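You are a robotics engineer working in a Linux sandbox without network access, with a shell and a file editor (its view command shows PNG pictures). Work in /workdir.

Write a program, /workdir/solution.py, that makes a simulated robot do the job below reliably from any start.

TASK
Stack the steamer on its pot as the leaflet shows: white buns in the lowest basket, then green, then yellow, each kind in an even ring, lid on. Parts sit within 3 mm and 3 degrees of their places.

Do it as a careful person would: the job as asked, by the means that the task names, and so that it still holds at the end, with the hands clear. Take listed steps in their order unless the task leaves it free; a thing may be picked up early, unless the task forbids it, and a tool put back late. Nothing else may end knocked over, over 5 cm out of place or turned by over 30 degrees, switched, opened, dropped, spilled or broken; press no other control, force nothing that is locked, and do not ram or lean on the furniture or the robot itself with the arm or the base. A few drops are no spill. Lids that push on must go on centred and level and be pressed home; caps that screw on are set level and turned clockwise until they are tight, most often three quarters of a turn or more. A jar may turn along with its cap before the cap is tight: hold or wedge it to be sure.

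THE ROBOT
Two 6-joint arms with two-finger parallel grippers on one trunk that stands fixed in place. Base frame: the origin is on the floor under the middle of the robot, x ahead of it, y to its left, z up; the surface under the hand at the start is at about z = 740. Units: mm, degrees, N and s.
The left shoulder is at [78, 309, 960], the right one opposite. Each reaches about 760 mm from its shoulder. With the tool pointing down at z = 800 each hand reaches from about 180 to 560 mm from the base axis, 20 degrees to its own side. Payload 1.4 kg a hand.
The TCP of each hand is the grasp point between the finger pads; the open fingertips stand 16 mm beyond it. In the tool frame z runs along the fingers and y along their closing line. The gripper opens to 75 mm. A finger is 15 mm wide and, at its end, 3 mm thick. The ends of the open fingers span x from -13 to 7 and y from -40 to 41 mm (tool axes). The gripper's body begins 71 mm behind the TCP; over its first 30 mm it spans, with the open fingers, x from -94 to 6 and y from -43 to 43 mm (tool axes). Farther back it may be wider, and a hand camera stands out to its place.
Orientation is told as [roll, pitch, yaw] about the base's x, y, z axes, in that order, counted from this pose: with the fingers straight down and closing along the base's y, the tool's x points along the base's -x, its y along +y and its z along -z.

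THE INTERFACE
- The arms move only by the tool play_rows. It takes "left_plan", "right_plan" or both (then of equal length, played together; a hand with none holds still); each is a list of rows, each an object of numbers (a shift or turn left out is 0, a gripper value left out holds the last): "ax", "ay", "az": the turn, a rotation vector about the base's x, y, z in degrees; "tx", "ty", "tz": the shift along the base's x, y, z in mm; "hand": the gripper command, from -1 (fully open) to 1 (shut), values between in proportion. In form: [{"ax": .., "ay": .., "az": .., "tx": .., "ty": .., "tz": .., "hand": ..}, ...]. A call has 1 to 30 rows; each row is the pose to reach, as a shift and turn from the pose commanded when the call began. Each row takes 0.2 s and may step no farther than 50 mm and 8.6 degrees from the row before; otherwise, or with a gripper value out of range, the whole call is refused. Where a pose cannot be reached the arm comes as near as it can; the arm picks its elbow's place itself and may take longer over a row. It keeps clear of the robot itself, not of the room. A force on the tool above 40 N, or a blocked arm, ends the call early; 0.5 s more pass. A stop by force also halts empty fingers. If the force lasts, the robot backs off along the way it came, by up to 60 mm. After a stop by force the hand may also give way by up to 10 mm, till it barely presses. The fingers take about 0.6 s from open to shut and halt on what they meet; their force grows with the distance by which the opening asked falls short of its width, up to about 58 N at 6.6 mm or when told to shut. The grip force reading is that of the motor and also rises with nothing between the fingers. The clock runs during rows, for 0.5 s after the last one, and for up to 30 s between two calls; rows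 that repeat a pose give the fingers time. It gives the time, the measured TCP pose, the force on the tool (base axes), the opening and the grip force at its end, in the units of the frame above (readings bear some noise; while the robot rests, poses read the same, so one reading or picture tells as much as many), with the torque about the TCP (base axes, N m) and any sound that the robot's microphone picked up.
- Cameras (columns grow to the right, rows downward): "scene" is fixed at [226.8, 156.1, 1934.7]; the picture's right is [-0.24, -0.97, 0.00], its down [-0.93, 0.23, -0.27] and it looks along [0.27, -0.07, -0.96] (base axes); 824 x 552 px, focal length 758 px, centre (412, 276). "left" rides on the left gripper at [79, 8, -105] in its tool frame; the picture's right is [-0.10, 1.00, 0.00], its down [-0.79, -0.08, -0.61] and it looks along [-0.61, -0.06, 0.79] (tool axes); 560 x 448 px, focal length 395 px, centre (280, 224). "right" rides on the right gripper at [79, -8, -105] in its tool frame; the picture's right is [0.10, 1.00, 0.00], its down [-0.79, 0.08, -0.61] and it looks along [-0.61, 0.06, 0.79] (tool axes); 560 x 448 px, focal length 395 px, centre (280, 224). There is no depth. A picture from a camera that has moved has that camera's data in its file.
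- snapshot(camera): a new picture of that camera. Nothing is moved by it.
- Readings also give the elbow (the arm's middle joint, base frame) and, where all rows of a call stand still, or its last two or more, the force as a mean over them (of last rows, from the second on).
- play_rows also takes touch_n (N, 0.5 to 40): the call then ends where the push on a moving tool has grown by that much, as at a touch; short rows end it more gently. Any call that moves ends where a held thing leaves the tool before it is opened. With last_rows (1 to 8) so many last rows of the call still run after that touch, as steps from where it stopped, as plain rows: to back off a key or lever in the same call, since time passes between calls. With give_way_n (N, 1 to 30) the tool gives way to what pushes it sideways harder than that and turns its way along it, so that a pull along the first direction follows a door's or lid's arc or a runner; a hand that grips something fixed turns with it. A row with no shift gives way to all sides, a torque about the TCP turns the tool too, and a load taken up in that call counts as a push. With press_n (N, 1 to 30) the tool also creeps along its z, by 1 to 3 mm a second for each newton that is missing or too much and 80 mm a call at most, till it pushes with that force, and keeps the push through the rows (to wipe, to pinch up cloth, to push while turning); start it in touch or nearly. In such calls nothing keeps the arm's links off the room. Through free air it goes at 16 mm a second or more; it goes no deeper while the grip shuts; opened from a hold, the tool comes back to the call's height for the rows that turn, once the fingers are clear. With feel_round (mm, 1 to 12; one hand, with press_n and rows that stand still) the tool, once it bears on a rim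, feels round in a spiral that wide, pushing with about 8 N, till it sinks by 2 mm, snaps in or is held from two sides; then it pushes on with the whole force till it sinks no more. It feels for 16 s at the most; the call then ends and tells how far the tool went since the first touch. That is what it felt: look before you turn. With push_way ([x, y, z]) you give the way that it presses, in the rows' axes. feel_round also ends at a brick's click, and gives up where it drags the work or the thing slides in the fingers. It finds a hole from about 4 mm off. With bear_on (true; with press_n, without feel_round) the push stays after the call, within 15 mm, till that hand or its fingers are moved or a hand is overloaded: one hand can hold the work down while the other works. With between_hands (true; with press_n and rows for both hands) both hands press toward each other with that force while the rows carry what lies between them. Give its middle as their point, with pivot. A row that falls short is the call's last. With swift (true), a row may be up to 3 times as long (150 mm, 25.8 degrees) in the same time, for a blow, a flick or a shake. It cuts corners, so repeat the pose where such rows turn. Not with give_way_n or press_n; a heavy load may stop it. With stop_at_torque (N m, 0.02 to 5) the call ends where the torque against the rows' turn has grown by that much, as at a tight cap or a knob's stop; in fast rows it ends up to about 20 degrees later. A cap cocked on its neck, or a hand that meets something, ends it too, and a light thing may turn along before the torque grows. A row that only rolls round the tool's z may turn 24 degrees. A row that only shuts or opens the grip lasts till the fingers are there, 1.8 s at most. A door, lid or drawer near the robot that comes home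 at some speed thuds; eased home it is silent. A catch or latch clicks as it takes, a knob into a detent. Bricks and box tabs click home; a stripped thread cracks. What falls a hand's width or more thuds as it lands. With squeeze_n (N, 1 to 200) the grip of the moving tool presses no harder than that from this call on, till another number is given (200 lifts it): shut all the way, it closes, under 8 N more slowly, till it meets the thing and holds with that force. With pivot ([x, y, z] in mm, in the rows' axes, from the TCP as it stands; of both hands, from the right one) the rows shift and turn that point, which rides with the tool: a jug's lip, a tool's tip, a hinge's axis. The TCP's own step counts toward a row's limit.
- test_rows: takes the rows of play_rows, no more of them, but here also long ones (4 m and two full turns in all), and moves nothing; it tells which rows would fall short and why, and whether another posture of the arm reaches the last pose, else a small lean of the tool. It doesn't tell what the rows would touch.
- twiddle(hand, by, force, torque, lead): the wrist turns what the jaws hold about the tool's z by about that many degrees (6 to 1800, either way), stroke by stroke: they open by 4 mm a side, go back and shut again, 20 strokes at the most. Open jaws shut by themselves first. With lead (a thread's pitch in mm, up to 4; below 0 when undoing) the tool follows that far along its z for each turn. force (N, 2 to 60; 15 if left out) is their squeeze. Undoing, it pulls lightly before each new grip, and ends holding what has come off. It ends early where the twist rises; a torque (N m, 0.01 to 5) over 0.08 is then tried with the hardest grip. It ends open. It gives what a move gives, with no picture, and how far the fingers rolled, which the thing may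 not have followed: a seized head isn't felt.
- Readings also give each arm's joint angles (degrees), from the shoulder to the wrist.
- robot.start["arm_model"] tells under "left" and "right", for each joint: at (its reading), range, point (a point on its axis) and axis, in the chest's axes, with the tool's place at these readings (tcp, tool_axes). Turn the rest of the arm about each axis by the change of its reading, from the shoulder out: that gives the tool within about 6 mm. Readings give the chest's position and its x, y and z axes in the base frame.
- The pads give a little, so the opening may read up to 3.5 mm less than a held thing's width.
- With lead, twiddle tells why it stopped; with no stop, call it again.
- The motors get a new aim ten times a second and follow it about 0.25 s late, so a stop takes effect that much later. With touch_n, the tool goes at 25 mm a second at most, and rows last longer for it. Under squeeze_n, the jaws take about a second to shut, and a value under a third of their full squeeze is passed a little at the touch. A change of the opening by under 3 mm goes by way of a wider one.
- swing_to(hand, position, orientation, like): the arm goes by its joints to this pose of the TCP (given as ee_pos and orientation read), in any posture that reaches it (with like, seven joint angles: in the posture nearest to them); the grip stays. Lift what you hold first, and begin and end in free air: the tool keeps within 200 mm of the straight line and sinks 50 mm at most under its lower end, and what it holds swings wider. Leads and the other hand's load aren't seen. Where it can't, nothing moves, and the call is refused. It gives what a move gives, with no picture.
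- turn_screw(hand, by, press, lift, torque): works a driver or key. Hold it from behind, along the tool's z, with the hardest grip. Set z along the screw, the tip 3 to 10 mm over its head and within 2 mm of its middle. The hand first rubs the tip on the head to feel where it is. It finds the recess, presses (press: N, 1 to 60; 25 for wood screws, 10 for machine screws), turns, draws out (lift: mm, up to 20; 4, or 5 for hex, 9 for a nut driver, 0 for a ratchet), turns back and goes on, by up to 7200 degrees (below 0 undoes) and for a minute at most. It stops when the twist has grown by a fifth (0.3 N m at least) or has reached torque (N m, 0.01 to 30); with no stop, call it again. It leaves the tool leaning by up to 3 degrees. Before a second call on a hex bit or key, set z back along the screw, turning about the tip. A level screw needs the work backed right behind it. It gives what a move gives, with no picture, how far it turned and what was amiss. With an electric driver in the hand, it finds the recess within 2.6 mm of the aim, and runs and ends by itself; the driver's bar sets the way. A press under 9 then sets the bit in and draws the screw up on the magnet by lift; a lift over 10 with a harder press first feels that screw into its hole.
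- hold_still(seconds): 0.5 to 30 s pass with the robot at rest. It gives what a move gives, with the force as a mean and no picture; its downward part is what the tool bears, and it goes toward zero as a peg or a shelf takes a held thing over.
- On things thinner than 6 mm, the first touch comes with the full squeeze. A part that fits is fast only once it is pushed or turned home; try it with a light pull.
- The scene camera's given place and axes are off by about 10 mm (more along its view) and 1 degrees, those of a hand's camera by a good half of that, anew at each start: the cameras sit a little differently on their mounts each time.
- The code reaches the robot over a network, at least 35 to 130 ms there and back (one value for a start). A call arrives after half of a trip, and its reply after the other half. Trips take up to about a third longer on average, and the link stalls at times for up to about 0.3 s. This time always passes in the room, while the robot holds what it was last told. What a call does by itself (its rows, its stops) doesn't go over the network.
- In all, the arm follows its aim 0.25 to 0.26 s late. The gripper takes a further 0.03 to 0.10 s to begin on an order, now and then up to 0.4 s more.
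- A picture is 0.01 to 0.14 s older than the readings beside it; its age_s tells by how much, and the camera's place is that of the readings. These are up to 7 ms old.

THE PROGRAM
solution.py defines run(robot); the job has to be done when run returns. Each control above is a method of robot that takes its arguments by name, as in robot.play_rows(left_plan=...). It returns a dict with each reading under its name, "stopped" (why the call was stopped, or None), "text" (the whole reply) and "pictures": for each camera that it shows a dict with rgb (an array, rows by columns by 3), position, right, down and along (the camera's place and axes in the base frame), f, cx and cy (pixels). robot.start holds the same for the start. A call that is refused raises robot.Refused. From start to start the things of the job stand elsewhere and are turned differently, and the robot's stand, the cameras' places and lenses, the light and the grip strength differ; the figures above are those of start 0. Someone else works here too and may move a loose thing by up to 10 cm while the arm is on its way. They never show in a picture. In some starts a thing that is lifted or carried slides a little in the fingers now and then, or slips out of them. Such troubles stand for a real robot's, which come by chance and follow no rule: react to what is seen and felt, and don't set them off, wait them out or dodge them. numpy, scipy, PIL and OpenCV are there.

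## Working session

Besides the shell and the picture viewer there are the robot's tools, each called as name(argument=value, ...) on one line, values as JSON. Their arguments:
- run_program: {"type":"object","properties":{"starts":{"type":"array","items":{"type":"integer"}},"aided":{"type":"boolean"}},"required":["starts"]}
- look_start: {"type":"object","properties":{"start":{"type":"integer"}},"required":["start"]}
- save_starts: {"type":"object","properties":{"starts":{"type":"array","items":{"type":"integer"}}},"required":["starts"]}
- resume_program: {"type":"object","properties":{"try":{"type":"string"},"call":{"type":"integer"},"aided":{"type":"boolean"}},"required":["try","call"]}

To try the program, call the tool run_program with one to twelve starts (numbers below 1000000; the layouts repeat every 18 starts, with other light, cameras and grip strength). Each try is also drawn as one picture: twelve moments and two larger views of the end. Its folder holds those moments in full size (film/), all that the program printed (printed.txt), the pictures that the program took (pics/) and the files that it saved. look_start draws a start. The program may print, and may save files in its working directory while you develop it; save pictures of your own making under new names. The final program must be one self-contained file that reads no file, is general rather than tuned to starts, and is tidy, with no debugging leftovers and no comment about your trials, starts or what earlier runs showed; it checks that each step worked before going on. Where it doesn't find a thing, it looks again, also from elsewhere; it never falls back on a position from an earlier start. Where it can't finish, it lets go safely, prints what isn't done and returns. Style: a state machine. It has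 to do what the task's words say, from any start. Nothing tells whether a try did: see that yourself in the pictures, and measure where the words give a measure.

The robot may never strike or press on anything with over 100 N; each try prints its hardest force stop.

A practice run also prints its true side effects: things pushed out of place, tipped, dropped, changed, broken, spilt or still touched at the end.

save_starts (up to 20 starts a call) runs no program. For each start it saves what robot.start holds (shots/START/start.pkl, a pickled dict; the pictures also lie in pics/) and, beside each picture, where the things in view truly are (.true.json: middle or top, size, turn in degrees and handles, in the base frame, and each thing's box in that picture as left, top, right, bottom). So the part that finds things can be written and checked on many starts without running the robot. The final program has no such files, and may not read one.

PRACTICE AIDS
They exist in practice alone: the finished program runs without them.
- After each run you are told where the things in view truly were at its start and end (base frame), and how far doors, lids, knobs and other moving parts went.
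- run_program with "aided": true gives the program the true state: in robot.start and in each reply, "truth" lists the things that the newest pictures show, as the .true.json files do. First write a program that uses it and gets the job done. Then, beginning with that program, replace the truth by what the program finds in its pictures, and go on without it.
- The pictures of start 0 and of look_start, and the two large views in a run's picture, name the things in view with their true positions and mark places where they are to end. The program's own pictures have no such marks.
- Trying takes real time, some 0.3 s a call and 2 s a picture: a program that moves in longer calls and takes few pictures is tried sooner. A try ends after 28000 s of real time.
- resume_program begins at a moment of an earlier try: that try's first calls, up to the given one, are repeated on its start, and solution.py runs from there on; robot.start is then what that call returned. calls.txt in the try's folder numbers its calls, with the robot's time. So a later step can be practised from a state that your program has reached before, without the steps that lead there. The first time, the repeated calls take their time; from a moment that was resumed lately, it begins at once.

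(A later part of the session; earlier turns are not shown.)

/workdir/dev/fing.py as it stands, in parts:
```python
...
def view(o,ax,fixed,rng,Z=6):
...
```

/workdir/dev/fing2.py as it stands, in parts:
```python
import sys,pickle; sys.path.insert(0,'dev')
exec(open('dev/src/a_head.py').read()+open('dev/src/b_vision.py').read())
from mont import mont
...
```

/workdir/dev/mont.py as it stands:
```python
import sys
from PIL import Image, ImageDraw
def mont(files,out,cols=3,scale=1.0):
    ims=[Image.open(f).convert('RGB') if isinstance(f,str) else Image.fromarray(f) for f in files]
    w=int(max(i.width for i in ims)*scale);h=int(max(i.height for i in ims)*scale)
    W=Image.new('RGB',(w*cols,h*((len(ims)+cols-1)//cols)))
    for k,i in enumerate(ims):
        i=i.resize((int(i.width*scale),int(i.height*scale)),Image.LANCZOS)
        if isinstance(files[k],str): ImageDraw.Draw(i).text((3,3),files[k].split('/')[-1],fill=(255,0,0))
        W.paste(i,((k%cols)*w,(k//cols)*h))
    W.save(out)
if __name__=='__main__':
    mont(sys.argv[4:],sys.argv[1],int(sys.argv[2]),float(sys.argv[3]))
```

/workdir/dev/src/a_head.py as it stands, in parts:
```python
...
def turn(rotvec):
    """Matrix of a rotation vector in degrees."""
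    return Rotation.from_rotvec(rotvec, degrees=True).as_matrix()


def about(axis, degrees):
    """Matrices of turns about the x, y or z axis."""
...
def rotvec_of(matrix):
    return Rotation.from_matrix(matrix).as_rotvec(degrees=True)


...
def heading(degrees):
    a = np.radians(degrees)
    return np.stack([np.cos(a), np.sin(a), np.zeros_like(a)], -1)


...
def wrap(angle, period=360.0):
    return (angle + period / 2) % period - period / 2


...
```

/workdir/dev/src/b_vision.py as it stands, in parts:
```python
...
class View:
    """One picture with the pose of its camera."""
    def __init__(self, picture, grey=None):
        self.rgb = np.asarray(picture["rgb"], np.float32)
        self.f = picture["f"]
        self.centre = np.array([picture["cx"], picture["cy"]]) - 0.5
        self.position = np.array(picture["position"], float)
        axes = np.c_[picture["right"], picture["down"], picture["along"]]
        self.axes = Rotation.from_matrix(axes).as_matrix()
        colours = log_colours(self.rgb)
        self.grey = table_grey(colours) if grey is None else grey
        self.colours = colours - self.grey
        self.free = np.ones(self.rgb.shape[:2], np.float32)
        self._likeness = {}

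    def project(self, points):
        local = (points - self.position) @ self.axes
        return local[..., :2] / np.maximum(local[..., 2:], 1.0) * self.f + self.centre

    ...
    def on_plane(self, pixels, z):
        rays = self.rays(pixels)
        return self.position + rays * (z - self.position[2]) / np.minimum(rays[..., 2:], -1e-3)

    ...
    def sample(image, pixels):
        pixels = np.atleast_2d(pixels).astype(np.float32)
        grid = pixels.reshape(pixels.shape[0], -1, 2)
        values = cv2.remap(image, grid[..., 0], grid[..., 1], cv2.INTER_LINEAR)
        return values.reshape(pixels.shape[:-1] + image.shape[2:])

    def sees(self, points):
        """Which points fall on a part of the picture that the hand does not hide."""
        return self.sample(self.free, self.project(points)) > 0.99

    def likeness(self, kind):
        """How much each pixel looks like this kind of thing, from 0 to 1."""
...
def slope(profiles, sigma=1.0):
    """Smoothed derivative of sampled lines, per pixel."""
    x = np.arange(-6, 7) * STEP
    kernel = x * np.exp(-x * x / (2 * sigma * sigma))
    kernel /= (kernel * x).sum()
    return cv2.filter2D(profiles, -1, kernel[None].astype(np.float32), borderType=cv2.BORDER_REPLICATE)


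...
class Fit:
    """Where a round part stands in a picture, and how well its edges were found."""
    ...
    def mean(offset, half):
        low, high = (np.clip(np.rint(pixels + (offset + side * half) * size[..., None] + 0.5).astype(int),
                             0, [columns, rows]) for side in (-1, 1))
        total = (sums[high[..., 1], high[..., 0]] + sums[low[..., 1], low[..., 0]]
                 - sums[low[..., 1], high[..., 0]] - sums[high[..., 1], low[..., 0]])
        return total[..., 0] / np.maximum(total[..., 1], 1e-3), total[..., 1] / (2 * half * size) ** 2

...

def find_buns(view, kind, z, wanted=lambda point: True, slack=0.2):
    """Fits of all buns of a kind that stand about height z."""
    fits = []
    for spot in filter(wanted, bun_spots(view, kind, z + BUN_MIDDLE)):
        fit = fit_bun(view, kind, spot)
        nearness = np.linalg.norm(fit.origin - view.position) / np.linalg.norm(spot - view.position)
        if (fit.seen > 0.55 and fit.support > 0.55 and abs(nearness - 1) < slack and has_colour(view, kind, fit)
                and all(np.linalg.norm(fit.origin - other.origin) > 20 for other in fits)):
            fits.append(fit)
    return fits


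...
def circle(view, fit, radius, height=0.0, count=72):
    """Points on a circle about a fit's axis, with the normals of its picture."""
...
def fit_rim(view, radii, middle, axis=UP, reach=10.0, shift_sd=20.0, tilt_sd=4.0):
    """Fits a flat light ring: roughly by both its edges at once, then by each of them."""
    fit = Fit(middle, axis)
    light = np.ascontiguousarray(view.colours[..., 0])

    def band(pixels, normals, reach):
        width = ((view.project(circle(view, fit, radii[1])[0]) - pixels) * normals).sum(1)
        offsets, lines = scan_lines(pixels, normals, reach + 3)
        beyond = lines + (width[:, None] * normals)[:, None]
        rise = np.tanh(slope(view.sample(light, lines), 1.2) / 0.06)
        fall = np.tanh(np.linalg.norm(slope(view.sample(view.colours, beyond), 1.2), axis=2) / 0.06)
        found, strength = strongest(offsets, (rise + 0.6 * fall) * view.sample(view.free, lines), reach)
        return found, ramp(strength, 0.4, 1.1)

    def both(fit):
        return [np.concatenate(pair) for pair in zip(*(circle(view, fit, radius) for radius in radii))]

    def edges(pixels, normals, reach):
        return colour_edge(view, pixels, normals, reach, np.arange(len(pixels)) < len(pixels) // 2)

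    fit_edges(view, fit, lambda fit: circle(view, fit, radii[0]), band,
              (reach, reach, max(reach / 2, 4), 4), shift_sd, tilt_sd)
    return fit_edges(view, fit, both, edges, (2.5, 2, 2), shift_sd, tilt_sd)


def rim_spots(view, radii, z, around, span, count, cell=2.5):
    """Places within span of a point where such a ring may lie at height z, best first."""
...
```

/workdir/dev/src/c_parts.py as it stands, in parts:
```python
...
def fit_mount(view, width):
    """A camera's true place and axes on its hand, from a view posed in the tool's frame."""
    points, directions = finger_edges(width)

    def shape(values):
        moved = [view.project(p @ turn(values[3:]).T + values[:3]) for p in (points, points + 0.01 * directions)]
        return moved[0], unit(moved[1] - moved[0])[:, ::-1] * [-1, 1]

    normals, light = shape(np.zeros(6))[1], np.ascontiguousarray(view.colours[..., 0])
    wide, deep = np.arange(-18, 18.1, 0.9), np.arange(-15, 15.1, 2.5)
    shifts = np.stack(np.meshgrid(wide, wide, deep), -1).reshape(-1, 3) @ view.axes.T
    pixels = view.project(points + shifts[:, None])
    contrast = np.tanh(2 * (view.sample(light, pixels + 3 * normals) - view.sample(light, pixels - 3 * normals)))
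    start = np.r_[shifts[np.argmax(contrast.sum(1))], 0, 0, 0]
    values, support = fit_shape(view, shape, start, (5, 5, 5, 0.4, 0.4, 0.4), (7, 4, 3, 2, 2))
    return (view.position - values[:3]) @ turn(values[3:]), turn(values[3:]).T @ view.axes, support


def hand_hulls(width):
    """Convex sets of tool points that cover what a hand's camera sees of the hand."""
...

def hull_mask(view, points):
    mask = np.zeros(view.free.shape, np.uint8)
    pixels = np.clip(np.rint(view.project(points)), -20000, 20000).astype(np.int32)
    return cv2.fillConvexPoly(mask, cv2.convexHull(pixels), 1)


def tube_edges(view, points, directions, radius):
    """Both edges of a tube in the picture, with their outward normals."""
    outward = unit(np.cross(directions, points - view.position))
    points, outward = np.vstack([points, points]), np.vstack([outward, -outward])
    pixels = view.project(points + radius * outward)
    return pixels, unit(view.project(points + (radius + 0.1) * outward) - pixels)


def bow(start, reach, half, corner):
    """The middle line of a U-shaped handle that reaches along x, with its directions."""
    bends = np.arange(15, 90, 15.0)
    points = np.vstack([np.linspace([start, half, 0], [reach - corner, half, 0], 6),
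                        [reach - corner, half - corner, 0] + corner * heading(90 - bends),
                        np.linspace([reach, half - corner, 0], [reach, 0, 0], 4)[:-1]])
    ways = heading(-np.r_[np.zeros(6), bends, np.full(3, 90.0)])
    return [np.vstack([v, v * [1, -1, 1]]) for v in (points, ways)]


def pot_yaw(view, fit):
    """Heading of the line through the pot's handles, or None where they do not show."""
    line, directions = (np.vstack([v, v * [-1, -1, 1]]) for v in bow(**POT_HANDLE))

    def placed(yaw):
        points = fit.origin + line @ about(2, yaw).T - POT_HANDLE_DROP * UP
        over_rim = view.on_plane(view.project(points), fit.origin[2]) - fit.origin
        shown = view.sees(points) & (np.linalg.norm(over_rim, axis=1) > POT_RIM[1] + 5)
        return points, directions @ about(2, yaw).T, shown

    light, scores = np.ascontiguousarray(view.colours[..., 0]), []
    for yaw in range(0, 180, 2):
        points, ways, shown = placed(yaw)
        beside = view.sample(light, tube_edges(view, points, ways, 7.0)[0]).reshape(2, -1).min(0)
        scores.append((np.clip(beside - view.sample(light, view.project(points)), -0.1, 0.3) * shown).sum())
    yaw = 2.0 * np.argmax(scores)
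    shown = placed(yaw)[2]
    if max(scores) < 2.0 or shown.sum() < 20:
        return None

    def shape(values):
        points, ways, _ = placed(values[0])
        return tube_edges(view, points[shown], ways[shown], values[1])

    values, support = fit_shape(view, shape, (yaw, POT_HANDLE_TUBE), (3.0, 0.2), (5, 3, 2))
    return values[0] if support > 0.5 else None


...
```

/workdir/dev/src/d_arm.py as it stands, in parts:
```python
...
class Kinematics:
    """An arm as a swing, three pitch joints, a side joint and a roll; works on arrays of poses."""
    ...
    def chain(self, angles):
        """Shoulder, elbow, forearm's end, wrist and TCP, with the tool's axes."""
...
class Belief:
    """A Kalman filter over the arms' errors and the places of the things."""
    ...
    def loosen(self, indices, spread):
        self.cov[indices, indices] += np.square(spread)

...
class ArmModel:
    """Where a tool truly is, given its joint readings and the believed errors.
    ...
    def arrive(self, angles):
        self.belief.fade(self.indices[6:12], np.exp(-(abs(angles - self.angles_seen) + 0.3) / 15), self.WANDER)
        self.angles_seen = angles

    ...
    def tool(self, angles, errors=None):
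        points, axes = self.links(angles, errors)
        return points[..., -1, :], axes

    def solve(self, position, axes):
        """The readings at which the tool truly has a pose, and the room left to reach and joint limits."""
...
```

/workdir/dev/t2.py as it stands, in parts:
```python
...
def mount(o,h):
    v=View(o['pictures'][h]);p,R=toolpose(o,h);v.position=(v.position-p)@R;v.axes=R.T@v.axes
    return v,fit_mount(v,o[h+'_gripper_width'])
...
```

View /workdir/dev/m.png

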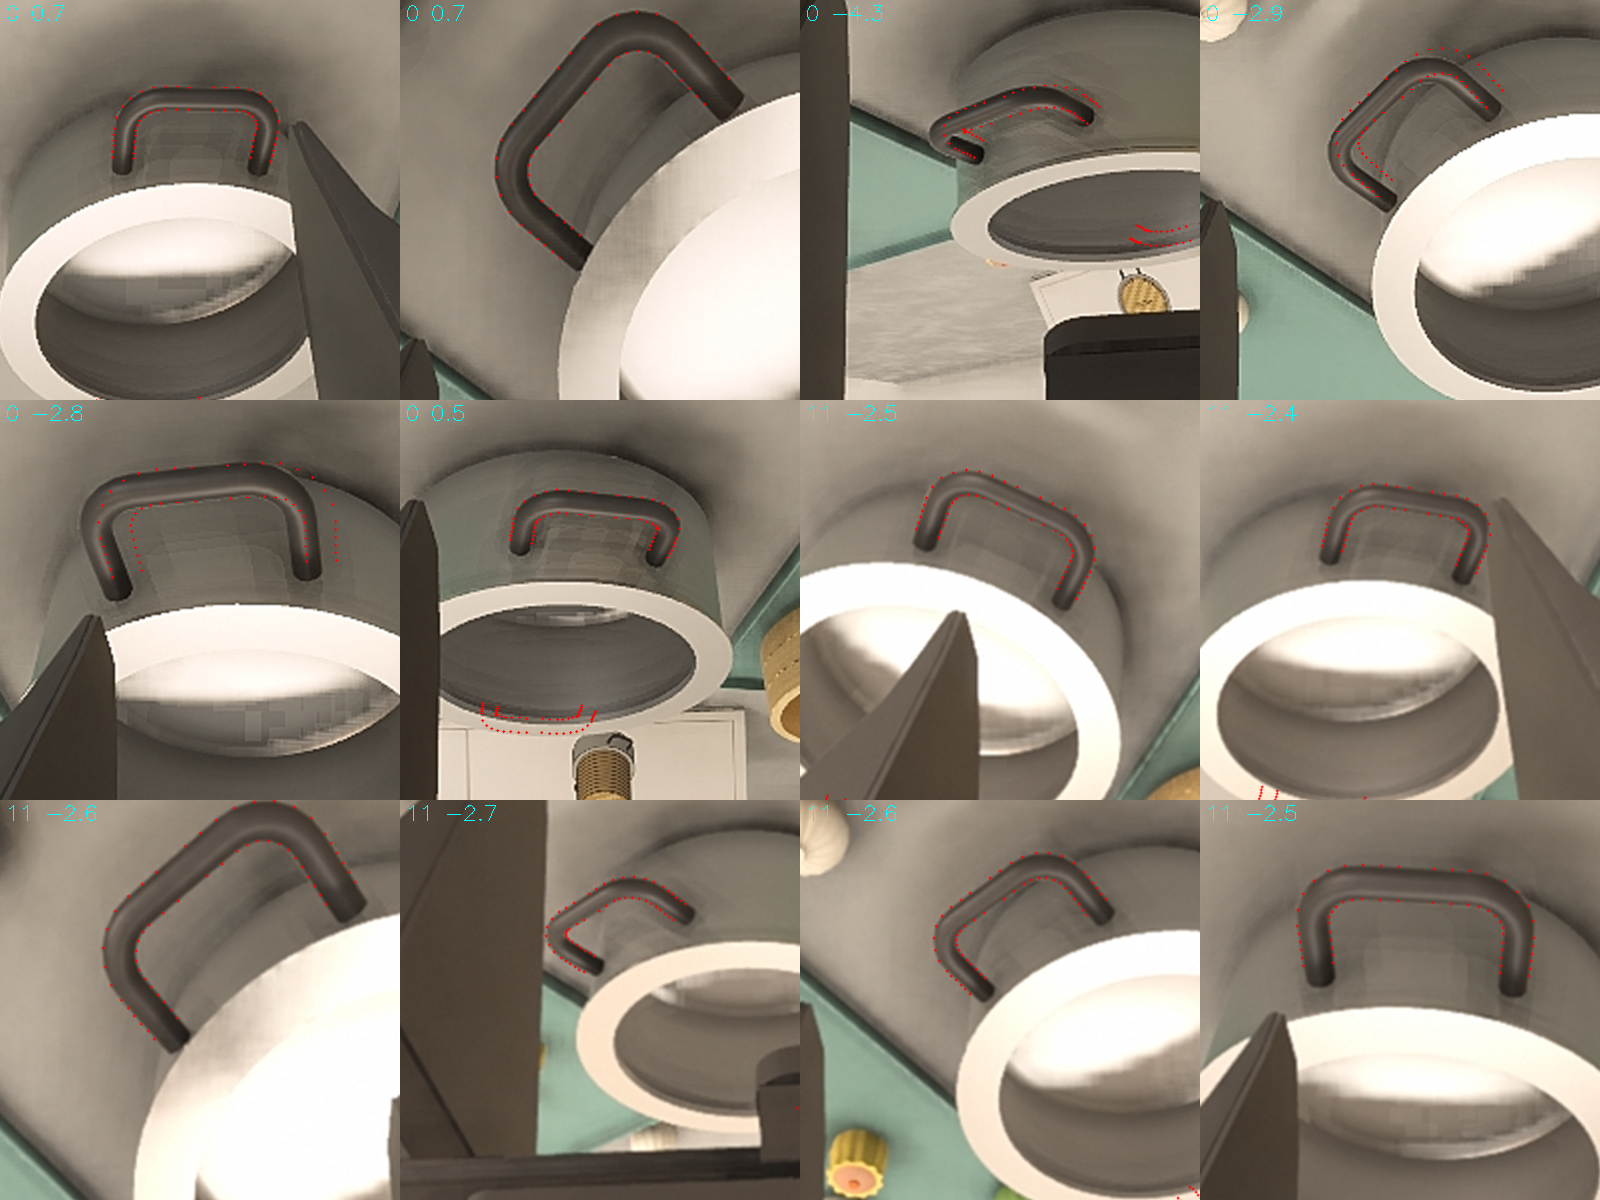

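```bash
cd /workdir; python3 - <<'E'
s=open('dev/src/c_parts.py').read()
a=s.index("    light, scores = np.ascontiguousarray(view.colours[..., 0]), []");b=s.index("    def shape(values):\n        points, ways, _ = placed")
s=s[:a]+'''    def outlined(yaw):
        points, ways, shown = placed(yaw)
        return (tube_contrast(view, points, ways, POT_HANDLE_TUBE) * shown).sum()

    yaw = max(np.arange(0, 180, 1.0), key=outlined)
    shown = placed(yaw)[2]
    if outlined(yaw) < 6.0 or shown.sum() < 20:
        return None

'''+s[b:]
s=s.replace("(3.0, 0.2), (5, 3, 2))","(2.0, 0.2), (3, 2, 2))")
s=s.replace('''def bow(''','''def tube_contrast(view, points, directions, radius):
    """How much darker than its surroundings a tube is just inside both its edges, up to 1."""
    pixels, normals = tube_edges(view, points, directions, radius)
    outside, inside = (view.sample(view.light, pixels + side * normals) for side in (2.0, -2.0))
    return np.tanh((outside - inside) / 0.12).reshape(2, -1).min(0)


def bow(''')
s=s.replace("normals, light = shape(np.zeros(6))[1], np.ascontiguousarray(view.colours[..., 0])","normals, light = shape(np.zeros(6))[1], view.light")
s=s.replace("np.ascontiguousarray(view.colours[..., 0])","view.light")
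open('dev/src/c_parts.py','w').write(s)
s=open('dev/src/b_vision.py').read()
s=s.replace("    light = np.ascontiguousarray(view.colours[..., 0])\n","").replace("slope(view.sample(light, lines), 1.2)","slope(view.sample(view.light, lines), 1.2)")
s=s.replace("np.ascontiguousarray(view.colours[..., 0])","view.light")
s=s.replace("        self.free = np.ones(","        self.light = np.ascontiguousarray(self.colours[..., 0])\n        self.free = np.ones(")
open('dev/src/b_vision.py','w').write(s)
E
cat > dev/t7.py <<'E'
from t3 import *
out=[]
for s,d in pickle.load(open('/tmp/potviews.pkl','rb')):
    v=View.__new__(View);v.__dict__=d;v.light=v.colours[...,0].copy();y=pot_yaw(v,Fit([0,0,0],UP));out.append((s,None if y is None else round(float(wrap(y,180)),1)))
print(out)
E
python3 dev/t7.py; sed -n 1,200p runs/005_start0/printed.txt | cut -c1-150 | tail -52 | head -45
```

```text
[(0, None), (0, 0.7), (0, None), (0, 0.3), (0, 0.3), (0, None), (0, None), (0, None), (0, None), (4, None), (4, 0.3), (4, 0.1), (4, 0.1), (4, None), (4, 0.3), (4, 0.2), (4, 0.3), (4, 0.2), (4, -0.1), (4, None), (4, 0.8), (4, None), (4, 0.4), (4, 0.6), (4, 0.9), (4, 1.2), (4, 0.6), (4, 0.4), (11, -2.5), (11, -2.4), (11, -2.6), (11, -2.7), (11, -2.6), (11, -2.5), (11, None), (11, -2.5), (11, -2.8), (11, None)]
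 right t 10.2 cmd [ 380. -470.  900.] err [-3.   0.1  0.2] [-0.1  0.   0.1] F [-0.1, 1.0, -0.2] w 17.1 0.1 pics []
 right t 12.2 cmd [ 380. -470.  900.] err [-3.1 -0.1  0.2] [-0.1  0.   0.1] F [-0.6, 0.7, -0.3] w 0.1 44.3 pics []
 right t 15.4 cmd [400. -70. 880.] err [-2.5  1.2  0.5] [ 0.1 -0.3 -0.1] F [-9.3, -5.4, -0.8] w 38.1 0.1 pics []
 left t 18.4 cmd [330.  60. 930.] err [-1.5 -0.1  1.7] [0.  0.1 0. ] F [4.0, -1.5, 1.4] w 75.1 0.1 pics []
 right t 21.7 cmd [400. -70. 880.] err [-1.7  0.1 -1.5] [-0.1  0.2  0.2] F [6.2, 3.3, 0.5] w 38.1 0.1 pics []
 right t 23.9 cmd [400. -70. 880.] err [1.3 0.2 1.4] [ 0.1 -0.4 -0.5] F [6.8, 2.9, -0.1] w 38.1 0.0 pics []
 right t 27.2 cmd [400. -70. 880.] err [-0.9 -2.  -2.5] [-0.5  0.3 -0.3] F [5.5, 4.7, -0.2] w 38.1 0.1 pics []
 right t 29.4 cmd [400. -70. 880.] err [-0.7  0.1 -2.3] [-0.3  0.3 -0.2] F [2.5, 1.1, -0.1] w 38.1 0.2 pics []
 right t 33.8 cmd [ 380. -300.  900.] err [ 0.8  0.1 -1.5] [-0.2  0.2  0.5] F [-4.4, 0.3, -1.6] w 74.9 0.0 pics []
 left t 35.6 cmd [500. 140. 900.] err [-0.3 -1.6  1.5] [-0.4 -0.2 -0.4] F [-7.2, 2.8, -2.0] w 75.1 0.0 pics []
fr left t 36.4 cmd [502. 140. 900.] err [ 0.4 -2.1  2.2] [-0.3 -0.4 -0.3] F [-0.4, 0.2, 0.0] w 75.1 0.0 pics []
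fr left t 37.2 cmd [504. 140. 900.] err [ 0.  -2.2  1.2] [-0.4 -0.3 -0.3] F [-3.3, 1.3, 0.0] w 75.1 0.0 pics []
fr left t 38.1 cmd [506. 140. 900.] err [-0.2 -2.   1.5] [-0.4 -0.4 -0.2] F [-2.7, 0.6, -0.5] w 75.1 0.0 pics []
fr left t 38.9 cmd [508. 140. 900.] err [-0.2 -1.8  1.7] [-0.4 -0.4 -0.1] F [-2.6, 0.1, -1.0] w 75.1 0.0 pics []
fr left t 39.7 cmd [510. 140. 900.] err [-0.1 -1.7  2.5] [-0.4 -0.4 -0.1] F [-3.2, 1.0, -0.8] w 75.1 0.1 pics []
fr left t 40.5 cmd [508. 140. 900.] err [ 0.9 -1.5  1.3] [-0.4 -0.3 -0.1] F [1.7, -0.5, 0.0] w 75.1 0.1 pics []
fr left t 41.3 cmd [506. 140. 900.] err [-0.2 -0.6 -2.5] [-0.2  0.3 -0.1] F [3.1, -1.2, -0.8] w 75.1 0.1 pics []
fr left t 42.2 cmd [504. 140. 900.] err [ 0.  -0.3 -2.8] [-0.2  0.3 -0.1] F [4.2, -1.4, 0.4] w 75.1 0.0 pics []
fr left t 43.0 cmd [502. 140. 900.] err [ 0.6  0.9 -2.2] [-0.2  0.3 -0.1] F [9.1, -4.4, 1.6] w 75.1 0.0 pics []
fr left t 43.9 cmd [500. 140. 900.] err [ 0.1  0.7 -2.9] [-0.1  0.5 -0.2] F [2.6, -0.6, 0.2] w 75.1 0.1 pics []
fr left t 44.7 cmd [498. 140. 900.] err [ 0.4  0.9 -2.5] [-0.2  0.4 -0.2] F [3.1, -1.3, 0.1] w 75.1 0.0 pics []
fr left t 45.5 cmd [496. 140. 900.] err [ 0.5  1.8 -2. ] [-0.2  0.3 -0.1] F [10.3, -3.3, -0.4] w 75.1 0.0 pics []
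fr left t 46.4 cmd [496. 142. 900.] err [ 0.1  1.2 -2.3] [-0.2  0.4 -0. ] F [0.7, -0.2, 0.4] w 75.1 0.0 pics []
fr left t 47.2 cmd [496. 144. 900.] err [-0.9 -0.2 -2.6] [-0.2  0.4 -0. ] F [2.2, -0.1, 0.5] w 75.1 0.0 pics []
fr left t 48.0 cmd [496. 146. 900.] err [-1.3 -0.2 -2.6] [-0.1  0.3  0. ] F [2.8, -1.4, 0.1] w 75.1 0.0 pics []
fr left t 48.9 cmd [496. 148. 900.] err [-0.7  0.  -2.4] [0.  0.3 0.1] F [2.1, -2.1, 0.9] w 75.1 0.1 pics []
fr left t 49.7 cmd [496. 150. 900.] err [-0.6 -0.1 -2.7] [0.  0.3 0.1] F [3.9, -2.7, -0.2] w 75.1 0.0 pics []
fr left t 50.5 cmd [496. 148. 900.] err [-1.2  0.2 -3.2] [ 0.1  0.3 -0. ] F [-2.3, 0.7, -1.1] w 75.1 0.0 pics []
fr left t 51.3 cmd [496. 146. 900.] err [-1.1  1.  -2.2] [-0.   0.2 -0.1] F [-1.1, 0.4, -1.6] w 75.1 0.1 pics []
fr left t 52.1 cmd [496. 144. 900.] err [-0.1  1.5 -1.2] [-0.1 -0.1 -0.2] F [-1.9, 0.9, -1.7] w 75.1 0.0 pics []
fr left t 53.0 cmd [496. 142. 900.] err [0.7 0.9 0.7] [-0.2 -0.3 -0.2] F [-2.7, 1.7, -1.1] w 75.1 0.1 pics []
fr left t 54.0 cmd [496. 140. 900.] err [0.9 0.7 1.7] [-0.3 -0.3 -0.3] F [-4.2, 1.8, -1.1] w 75.1 0.1 pics []
fr left t 54.8 cmd [496. 138. 900.] err [0.4 1.1 1.9] [-0.3 -0.3 -0.3] F [-1.5, 0.8, -0.3] w 75.1 0.0 pics []
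fr left t 55.6 cmd [496. 136. 900.] err [0.1 0.3 1.5] [-0.3 -0.3 -0.3] F [3.8, -1.0, 0.7] w 75.1 0.0 pics []
fr left t 56.6 cmd [496. 136. 902.] err [-0.2  0.6 -0.1] [-0.3 -0.2 -0.3] F [-2.2, 0.9, -0.8] w 75.1 0.1 pics []
fr left t 57.4 cmd [496. 136. 904.] err [-0.3  0.3 -0.3] [-0.2 -0.  -0.3] F [-6.4, 3.0, -2.4] w 75.1 0.1 pics []
fr left t 58.2 cmd [496. 136. 906.] err [ 0.7  0.3 -0.1] [-0.3 -0.2 -0.2] F [-1.6, 0.9, -0.7] w 75.1 0.0 pics []
fr left t 59.1 cmd [496. 136. 908.] err [ 0.5  0.3 -0.8] [-0.2 -0.1 -0.2] F [-0.9, 0.2, -1.0] w 75.1 0.1 pics []
fr left t 59.9 cmd [496. 136. 910.] err [ 0.1  0.3 -2.8] [-0.2 -0.  -0.2] F [0.3, 1.0, -0.7] w 75.1 0.1 pics []
fr left t 60.7 cmd [496. 136. 908.] err [ 0.  -0.2 -1. ] [-0.2 -0.  -0.2] F [-2.4, 2.3, 0.5] w 75.1 0.0 pics []
fr left t 61.6 cmd [496. 136. 906.] err [0.4 0.  1.1] [-0.2 -0.1 -0.2] F [1.1, -0.2, 0.9] w 75.1 0.1 pics []
fr left t 62.4 cmd [496. 136. 904.] err [-0.5  0.8  0.4] [-0.2 -0.  -0.2] F [1.2, 0.4, 0.0] w 75.1 0.0 pics []
fr left t 63.2 cmd [496. 136. 902.] err [-0.4  0.7  1.2] [-0.2 -0.  -0.2] F [3.1, -0.8, 2.5] w 75.1 0.0 pics []
fr left t 64.0 cmd [496. 136. 900.] err [-0.4  0.7  1.8] [-0.2 -0.1 -0.2] F [0.8, -0.3, 0.8] w 75.1 0.1 pics []
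fr left t 64.9 cmd [496. 136. 898.] err [-0.1  0.6  2.2] [-0.3 -0.2 -0.2] F [1.1, -0.8, 1.2] w 75.1 0.1 pics []
```

```bash
cd /workdir; cat > dev/src/e_hand.py <<'E'


# ---------------------------------------------------------------- the hands

class Trouble(Exception):
    """A step did not go as planned."""


def finger_points(width):
    """Points on the outside of both fingers, in the tool's frame."""
    z = np.array([16, 11, 5, -2, -9, -15, -21, -27, -33, -39, -46, -58.0])
    near = np.interp(-z, [-16, 11, 46, 58], [2.6, 7.5, 21.5, 24])
    far = np.interp(-z, [-16, 29, 35, 45], [-8, -45, -55, -81])
    rows = [np.c_[6 + share * (far - 6), width / 2 + near + share * (1.2 - 0.45 * near), z]
            for share in (0, 0.33, 0.66, 1)]
    half = np.vstack(rows + [np.c_[far, np.full(len(z), width / 2), z][:8]])
    return np.vstack([half, half * [1, -1, 1]])


def rim_points(radius, height, count=24):
    return radius * heading(np.arange(count) * 360.0 / count) + height * UP


def silhouette(kind):
    """Points whose hull is a part, about its middle."""
    if kind in OUTLINES:
        return np.vstack([rim_points(radius, height - BUN_MIDDLE, 12) for radius, height in OUTLINES[kind][::2]])
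    points = np.vstack([rim_points(BASKET_RIM[1], height) for height in (0, FOOT - MIDDLES[kind])]
                       + [rim_points(BASKET_RIM[0], -MIDDLES[kind])])
    return np.vstack([points, rim_points(24, LID_HEIGHT - LID_EDGE, 8)]) if kind == "lid" else points


class Hold:
    """A part in a hand: its middle and its axes in the tool's frame."""

    def __init__(self, kind, middle, axes, width):
        self.kind, self.middle, self.axes, self.width = kind, middle, axes, width

    def points(self):
        return self.middle + silhouette(self.kind) @ self.axes.T


class Hand:
    """One arm with its gripper and its camera."""

    def __init__(self, robot, name, belief):
        start = robot.start
        self.robot, self.name, self.hold, self.greys = robot, name, None, []
        self.kinematics = Kinematics(start["arm_model"][name], np.array(start["chest position"]))
        self._note(start)
        self.commanded = self.read
        self.model = ArmModel(self.kinematics, belief, self.angles)
        view = View(start["pictures"][name])
        self.given_mount = (view.position - self.read[0]) @ self.read[1], self.read[1].T @ view.axes
        self.mount, self.mount_support = self.given_mount, 0.0
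        self.calibrate(start["pictures"][name])

    def _note(self, reply):
        orientation = Rotation.from_euler("xyz", reply[self.name + "_orientation"], degrees=True)
        self.read = np.array(reply[self.name + "_ee_pos"]), orientation.as_matrix() @ TOOL_DOWN
        self.width = reply[self.name + "_gripper_width"]

    @property
    def angles(self):
        return self.kinematics.angles(*self.read)[0]

    @property
    def pose(self):
        return self.model.tool(self.angles)

    def calibrate(self, picture):
        """Learns the table's grey and, from the fingers, how the camera sits."""
        view = View(picture)
        self.greys.append(view.grey)
        if self.mount_support < 0.9:
            view.position, view.axes = self.given_mount
            position, axes, support = fit_mount(view, self.width)
            if support > max(self.mount_support, 0.5):
                self.mount, self.mount_support = (position, axes), support

    def view(self, calibrating=False):
        """A new picture, with the hand masked out."""
        picture = self.robot.snapshot(camera=self.name)["pictures"][self.name]
        if calibrating:
            self.calibrate(picture)
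        view = View(picture, np.median(self.greys, axis=0))
        axes = view.axes @ self.given_mount[1].T
        self.read = view.position - axes @ self.given_mount[0], axes
        self.model.arrive(self.angles)
        view.position, view.axes = self.mount
        view.hide(*hand_hulls(self.width))
        self.aim(view)
        return view

    def camera(self, angles, errors=None):
        position, axes = self.model.tool(angles, errors)
        return position + axes @ self.mount[0], axes @ self.mount[1]

    def aim(self, view):
        view.position, view.axes = self.camera(self.angles)

    def body(self, angles, width, hold=None):
        """Balls that cover the hand, the forearm and a held part at these readings."""
        camera = self.mount[0] - 8 * self.mount[1][:, 2]
        balls = [(x, y, -86, 16) for x in (-9, -44, -79) for y in (-34, 0, 34)]
        balls += [(-44, 0, -125, 40), (-44, 0, -166, 48), (*camera, 13), (*camera - [28, 0, 0], 8)]
        points = np.vstack([finger_points(width)] + ([hold.points()] if hold else []))
        balls = np.vstack([np.pad(points, ((0, 0), (0, 1))), balls])
        links, axes = self.model.links(angles)
        forearm = links[..., 2:3, :] + np.array([[0], [0.3], [0.6]]) * (links[..., 1:2, :] - links[..., 2:3, :])
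        points = links[..., 4:, :] + balls[:, :3] @ np.swapaxes(axes, -1, -2)
        return np.concatenate([points, forearm], -2), np.r_[balls[:, 3], 50, 45, 45]

    def play(self, positions, axes, **options):
        """Plays poses as the arm reads them; returns False where the call was cut short."""
        for first in range(0, len(positions), 30):
            part = slice(first, first + 30)
            shifts = np.c_[positions[part] - self.commanded[0], rotvec_of(axes[part] @ self.commanded[1].T)]
            rows = [dict(zip(("tx", "ty", "tz", "ax", "ay", "az"), row)) for row in shifts.tolist()]
            reply = self.robot.play_rows(**{self.name + "_plan": rows}, **options)
            self._note(reply)
            self.commanded = positions[part][-1], axes[part][-1]
            if reply["stopped"] or "out of reach" in reply["text"] or self.lag() > 25:
                dbg('CUT', self.name, reply["stopped"], reply["text"][:300], self.lag())  #DBG
                self.commanded = self.read
                return False
        return True

    def lag(self):
        return np.linalg.norm(self.commanded[0] - self.read[0])

    def follow(self, path):
        """Moves along a list of joint readings, gently at both ends."""
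        points, axes = self.kinematics.chain(path)
        turns = np.linalg.norm(rotvec_of(axes[1:] @ np.swapaxes(axes[:-1], 1, 2)), axis=1)
        steps = np.maximum(np.linalg.norm(np.diff(points[:, -1], axis=0), axis=1) / 36, turns / 7.5)
        length = np.r_[0, np.cumsum(steps + 1e-6)]
        speeds = np.ones(int(length[-1]) + 3)
        speeds[[0, 1, -2, -1]] *= 0.4, 0.8, 0.7, 0.3
        marks = np.r_[np.cumsum(speeds) / speeds.sum(), 1] * length[-1]
        points, axes = self.kinematics.chain(np.stack([np.interp(marks, length, joint) for joint in path.T], -1))
        return self.play(points[:, -1], axes)

    def slide(self, position, axes, step=15.0):
        """Moves the tool straight by what separates it from a true pose."""
        points, goal = self.kinematics.chain(self.model.solve(position, axes)[0])
        shift, twist = points[-1] - self.read[0], rotvec_of(goal @ self.read[1].T)
        count = int(max(np.linalg.norm(shift) / step, np.linalg.norm(twist) / 4)) + 1
        shares = np.arange(1, count + 1)[:, None] / count
        played = self.play(self.commanded[0] + shares * shift, turn(shares * twist) @ self.commanded[1])
        dbg('  slide', np.round(shift, 1), np.round(twist, 1), 'err', np.round(self.pose[0] - position, 1), 'lag', np.round(self.commanded[0] - self.read[0], 1))  #DBG
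        return played

    def settle(self, position, axes, across=0.6, up=1.0, tries=6, point=np.zeros(3)):
        """Corrects the arm's friction till a point of the tool is in place; returns what is left."""
        for _ in range(tries):
            self.slide(position, axes)
            now = self.pose
            error = now[0] + now[1] @ point - position - axes @ point
            if (np.hypot(*error[:2]) < across and abs(error[2]) < up) or self.lag() > 12:
                break
        return error

    def grip(self, width, **options):
        row = {"hand": float(np.clip(1 - width / 37.5, -1, 1))}
        self._note(self.robot.play_rows(**{self.name + "_plan": [row]}, **options))
E
cat > dev/src/f_world.py <<'E'


# ---------------------------------------------------------------- the things on the table

class Thing:
    """A part whose middle (for the round parts, that of the top edge) and heading the belief tracks."""

    def __init__(self, belief, kind, middle):
        self.belief, self.kind, self.axis = belief, kind, UP
        self.indices = belief.add(np.r_[middle, 0], [100, 100, 30, 500])

    @property
    def middle(self):
        return self.belief.mean[self.indices[:3]]

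    @property
    def yaw(self):
        return self.belief.mean[self.indices[3]]

    @property
    def yaw_spread(self):
        return np.sqrt(self.belief.cov[self.indices[3], self.indices[3]])

    def apart(self, point):
        return np.linalg.norm((self.middle - point)[..., :2], axis=-1)

    def stands_at(self, z, spread):
        """Takes in the height of the surface under it; returns whether that agrees with the pictures."""
        return self.belief.correct(self.indices[2:3], lambda values: values - z - MIDDLES[self.kind],
                                   np.eye(1) * spread ** 2, 12) < 12


class Sighting:
    """A fit in its camera's own frame, so that it stays true while the belief changes."""

    def __init__(self, hand, view, kind, fit, yaw=None):
        self.hand, self.angles, self.kind = hand, hand.angles, kind
        self.place, self.axis = (fit.origin - view.position) @ view.axes, fit.axis @ view.axes
        self.heading = None if yaw is None else heading(yaw) @ view.axes
        size = 3 if kind in OUTLINES else 6
        frame = np.kron(np.eye(size // 3), view.axes)
        known = fit.information[:size, :size] + np.diag([1e-3, 1e-3, 1e-3, 1, 1, 1][:size])
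        self.noise = frame.T @ np.linalg.inv(known) @ frame + np.diag(([0.04] * 3 + [3e-6] * 3)[:size])
        self.noise[:3, :3] += np.outer(self.place, self.place) * (0.008 if kind in OUTLINES else 0.002) ** 2

    @property
    def middle(self):
        position, axes = self.hand.camera(self.angles)
        return position + axes @ self.place

    @property
    def upward(self):
        return self.hand.camera(self.angles)[1] @ self.axis

    def correct(self, thing, gate=25.0):
        """Corrects the belief by this sighting of a thing, unless the two disagree."""
        level = len(self.noise) == 6 and thing.axis[2] == 1
        size = 6 if level else 3

        def misfit(values):
            position, axes = self.hand.camera(self.angles, values[:, :-4])
            shift = np.einsum("ni,nij->nj", values[:, -4:-1] - position, axes) - self.place
            return np.c_[shift, np.cross(self.axis, axes[:, 2])] if level else shift

        def misturn(values):
            way = self.hand.camera(self.angles, values[:, :-4])[1] @ self.heading
            turned = np.degrees(np.arctan2(way[:, 1], way[:, 0])) - values[:, -1]
            return (wrap(turned[0], 180) + wrap(turned - turned[0], 180))[:, None]

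        indices = np.r_[self.hand.model.indices, thing.indices]
        surprise = thing.belief.correct(indices, misfit, self.noise[:size, :size], gate)
        if surprise > gate:
            dbg('   surprise', thing.kind, np.round(thing.middle, 1), np.round(self.middle - thing.middle, 1), round(surprise), np.round(self.upward, 3))  #DBG
            return False
        if self.heading is not None and thing.belief.correct(indices, misturn, np.eye(1) * 0.3 ** 2, 20) > 20:
            dbg('   turned', thing.kind, thing.yaw, misturn(thing.belief.mean[indices][None]))  #DBG
            thing.belief.loosen(thing.indices[3:], 20.0)
            thing.belief.correct(indices, misturn, np.eye(1) * 0.3 ** 2)
        return True


def outside(beyond, above):
    """Distance from a solid, given how far beside it and how far above it a point is."""
    return np.hypot(np.maximum(beyond, 0), np.maximum(above, 0)) + np.minimum(np.maximum(beyond, above), 0)


class World:
    """What is known of the table: trays, loose things, and the stack from the pot upward."""

    CELL = 4.0
    CELLS = np.stack(np.broadcast_arrays(np.arange(100, 900, CELL)[None], np.arange(-720, 860, CELL)[:, None],
                                         TABLE_Z + TRAY_HEIGHT / 2), -1)

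    def __init__(self):
        self.belief = Belief()
        self.things, self.stack, self.trays = [], [], []
        self.table = np.zeros(self.CELLS.shape[:2])

    def of_kind(self, kind):
        return [thing for thing in self.things if thing.kind == kind and thing not in self.stack]

    def add(self, kind, middle):
        self.things.append(Thing(self.belief, kind, middle))
        return self.things[-1]

    def in_stack(self, point):
        return bool(self.stack) and self.stack[-1].apart(point) < BASKET_RIM[0]

    # -- surfaces

    def map_surfaces(self, views):
        """Finds the trays and the bare table in several views."""
        tray, table, weight = np.zeros((3,) + self.table.shape)
        for view in views:
            light, red, yellow = np.moveaxis(view.sample(view.colours, view.project(self.CELLS)), -1, 0)
            sure = view.sees(self.CELLS) * (np.linalg.norm(self.CELLS - view.position, axis=-1) / 400) ** -4
            tray += sure * ((red < -0.09) & (abs(yellow) < 0.2))
            table += sure * ((abs(red) < 0.07) & (abs(yellow) < 0.12) & (light > -0.7))
            weight += sure
        self.table = table / (weight + 0.02)
        votes = ((tray - table) / (weight + 0.02)).astype(np.float32)
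        side, pivot = int(TRAY_SIDE / self.CELL), (votes.shape[1] / 2, votes.shape[0] / 2)
        self.trays = []
        while len(self.trays) < 2:
            options = []
            for yaw in np.arange(-45, 45, 1.0):
                back = cv2.getRotationMatrix2D(pivot, -yaw, 1.0)
                back[:, 2] -= back[:, :2] @ [100, 0]
                turned = cv2.warpAffine(votes, back, (votes.shape[1] + 200, votes.shape[0]),
                                        flags=cv2.INTER_LINEAR | cv2.WARP_INVERSE_MAP)
                _, best, _, at = cv2.minMaxLoc(cv2.blur(turned, (side, side)))
                options.append((best, yaw, back @ np.r_[at, 1]))
            best, yaw, at = max(options, key=lambda option: option[0])
            if best < 0.08:
                break
            self.trays.append((self.CELLS[0, 0] + np.r_[at * self.CELL, 0], about(2, yaw)))
            votes[self.beyond_tray(self.CELLS, self.trays[-1]) < 15] = -1

    @staticmethod
    def beyond_tray(points, tray):
        return abs((points - tray[0]) @ tray[1][:, :2]).max(-1) - TRAY_SIDE / 2

    def surface(self, point):
        """The height of what a thing stands on at a place, and how sure that is."""
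        if self.in_stack(point):
            return self.stack[-1].middle[2] - BASKET_DEPTH, 1.0
        beyond = min((self.beyond_tray(point, tray) for tray in self.trays), default=0.0)
        if abs(beyond) < 8:
            return TABLE_Z + TRAY_FLOOR / 2, 2.5
        return TABLE_Z + TRAY_FLOOR * (beyond < 0), 0.5

    def bare(self, point):
        """Whether a bun can stand at a place on the table or on a tray."""
        beyond = min((self.beyond_tray(point, tray) for tray in self.trays), default=99.0)
        near = np.linalg.norm((self.CELLS - point)[..., :2], axis=-1) < 40
        return beyond < -42 or (beyond > 32 and self.table[near].mean() > 0.7)

    def solids(self, without):
        """Upright rings and discs as (centre, inner radius, outer radius, top, rounding)."""
        for thing in self.things:
            middle = thing.middle
            if thing is without:
                continue
            if thing.kind == "yellow" or (thing.kind in OUTLINES and thing.axis[2] < 1):
                yield middle, -99, 11, middle[2] + 11, 5
            elif thing.kind in OUTLINES:
                yield middle, -99, 0, middle[2] - 2.5, 16.8
            elif thing.kind == "basket":
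                yield middle, *BASKET_RIM, middle[2], 0
            elif thing.kind == "lid":
                yield middle, -99, BASKET_RIM[1], middle[2] + 4, 0
                yield middle, -99, 24, middle[2] + LID_HEIGHT - LID_EDGE, 0
            else:
                yield middle, POT_RIM[0], POT_RIM[1], middle[2], 0
                for side in (-12, 12, 168, 192):
                    yield middle + 92 * heading(thing.yaw + side), -99, 18, middle[2] - POT_HANDLE_DROP, 5

    def clearance(self, points, radii, without=None):
        """The least distance of each set of balls from the things; flat surfaces count as twice as far."""
        gaps = 2 * (points[..., 2] - TABLE_Z - radii)
        low, high = (bound(points.reshape(-1, 3), axis=0) for bound in (np.min, np.max))
        for tray in self.trays:
            beyond = self.beyond_tray(points, tray)
            floor = 2 * (outside(beyond, points[..., 2] - TABLE_Z - TRAY_FLOOR) - radii)
            rim = outside(abs(beyond + 4) - 5, points[..., 2] - TABLE_Z - TRAY_HEIGHT) - radii
            gaps = np.minimum(gaps, np.minimum(floor, rim))
        for centre, inner, outer, top, rounding in self.solids(without):
            if np.all(abs(np.clip(centre, low, high) - centre)[:2] < outer + 60) and low[2] < top + 80:
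                radius = np.hypot(points[..., 0] - centre[0], points[..., 1] - centre[1])
                beyond = np.maximum(inner - radius, radius - outer)
                gaps = np.minimum(gaps, outside(beyond, points[..., 2] - top) - rounding - radii)
        return gaps.min(-1)

    # -- seeing

    def see(self, hand, view, wide=False):
        """Updates the belief from a view; returns the things that it shows."""
        seen = self._see_rounds(hand, view, wide)
        hand.aim(view)
        sightings = [Sighting(hand, view, kind, fit) for kind in OUTLINES
                     for fit in find_buns(view, kind, TABLE_Z + TRAY_FLOOR / 2, self._in_the_open)]
        seen += self._take_in(sightings, 28.0)
        hand.aim(view)
        return seen

    def see_inside(self, hand, view, kind):
        """Updates the buns of a kind in the top basket; returns those that the view shows."""
        top = self.stack[-1]
        view.keep(top.middle + rim_points(BASKET_RIM[0] + 1, 0, 48))
        fits = find_buns(view, kind, top.middle[2] - BASKET_DEPTH, self.in_stack, 0.1, 0.4)
        return self._take_in([Sighting(hand, view, kind, fit) for fit in fits], 22.0)

    def _in_the_open(self, point):
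        return point[0] < 850 and all(thing.apart(point) > 70 for thing in self.things if thing.kind not in OUTLINES)

    def _see_rounds(self, hand, view, wide):
        sightings = []
        for thing in self.things:
            if thing.kind not in OUTLINES and thing not in self.stack[:-1]:
                if view.sees(thing.middle + rim_points(BASKET_RIM[1], 0)).mean() > 0.3:
                    sightings += self._sight_round(hand, view, thing.kind, thing.middle, thing.axis, 0.28, thing.yaw)
        if wide:
            for kind in RIMS:
                z = TABLE_Z + TRAY_FLOOR / 2 + MIDDLES[kind]
                if kind != "pot" or len(self.stack) < 2:
                    for spot in rim_spots(view, RIMS[kind], z, view.on_plane(np.array([280, 150.0]), z), 280, 5):
                        if all(np.linalg.norm((spot - other.middle)[:2]) > 100 for other in sightings):
                            found = self._sight_round(hand, view, kind, spot, UP, 0.55)
                            sightings += [sighting for sighting in found if abs(sighting.middle[2] - z) < 35]
        return self._take_in(sightings, 105.0)

    @staticmethod
    def _sight_round(hand, view, kind, middle, axis, least_seen, yaw=None):
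        fit = fit_rim(view, RIMS[kind], middle, axis, 14.0)
        if fit.seen < least_seen or fit.support < 0.6:
            return []
        rim = circle(view, fit, np.mean(RIMS[kind]))[0]
        bamboo = view.sample(view.likeness("bamboo"), view.project(rim))[view.sees(rim)].mean()
        if (bamboo > 0.5) != (kind == "basket"):
            return []
        return [Sighting(hand, view, kind, fit, (pot_yaw if kind == "pot" else slat_yaw)(view, fit))]

    def _take_in(self, sightings, same_within):
        """Matches sightings with known things, the nearest first; the others are moved or new things."""
        seen, doubtful = [], []

        def nearest(sighting):
            middle = sighting.middle
            return min(((np.linalg.norm(thing.middle - middle), index) for index, thing in enumerate(self.things)
                        if thing.kind == sighting.kind and thing not in seen + self.stack[:-1]), default=(np.inf, 0))

        while sightings:
            sighting = min(sightings, key=nearest)
            sightings.remove(sighting)
            distance, index = nearest(sighting)
            if distance < max(same_within, 60) and sighting.correct(self.things[index]):
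                seen.append(self.things[index])
            else:
                doubtful.append(sighting)
        for sighting in doubtful:
            distance, index = nearest(sighting)
            known = distance < same_within
            thing = self.things[index] if known else self.add(sighting.kind, sighting.middle)
            if known:
                self.belief.loosen(thing.indices, [30, 30, 0 if thing in self.stack else 5, distance])
            if self._place(thing, sighting) or known:
                seen.append(thing)
            else:
                self.things.remove(thing)
        return seen

    def _place(self, thing, sighting):
        """Sets a new or moved thing by a sighting; returns whether such a thing can be there."""
        tilted = sighting.upward[2] < np.cos(np.radians(1.5)) and self.trays and thing.kind != "pot"
        thing.axis = sighting.upward if tilted and thing.kind not in OUTLINES else UP
        if not sighting.correct(thing):
            return False
        if thing in self.stack or thing.axis[2] < 1:
            return True
        if thing.kind == "pot":
            return thing.stands_at(TABLE_Z, 0.3)
        return thing.stands_at(*self.surface(thing.middle))
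E
python3 - <<'E'
s=open('/workdir/dev/src/b_vision.py').read()
s=s.replace('''    def sees(self, points):''','''    def _hull(self, points):
        pixels = np.clip(np.rint(self.project(points)), -20000, 20000).astype(np.int32)
        return cv2.fillConvexPoly(np.zeros_like(self.free), cv2.convexHull(pixels), 1.0)

    def hide(self, *hulls):
        """Leaves out of all fits what the hulls of these sets of points cover."""
        self.free = self.free * (1 - cv2.dilate(np.max([self._hull(points) for points in hulls], 0), np.ones((7, 7))))

    def keep(self, points):
        self.free = self.free * self._hull(points)

    def sees(self, points):''')
s=s.replace("self.free = np.ones(self.rgb.shape[:2], np.float32)","self.free = np.pad(np.ones(np.subtract(self.light.shape, 6), np.float32), 3)")
s=s.replace("wanted=lambda point: True, slack=0.2):","wanted, slack=0.2, least_seen=0.55):").replace("fit.seen > 0.55 and","fit.seen > least_seen and")
open('/workdir/dev/src/b_vision.py','w').write(s)
s=open('/workdir/dev/src/c_parts.py').read()
a=s.index('def hull_mask');b=s.index('def tube_edges')
open('/workdir/dev/src/c_parts.py','w').write(s[:a]+s[b:])
E
```

```text
(no output)
```

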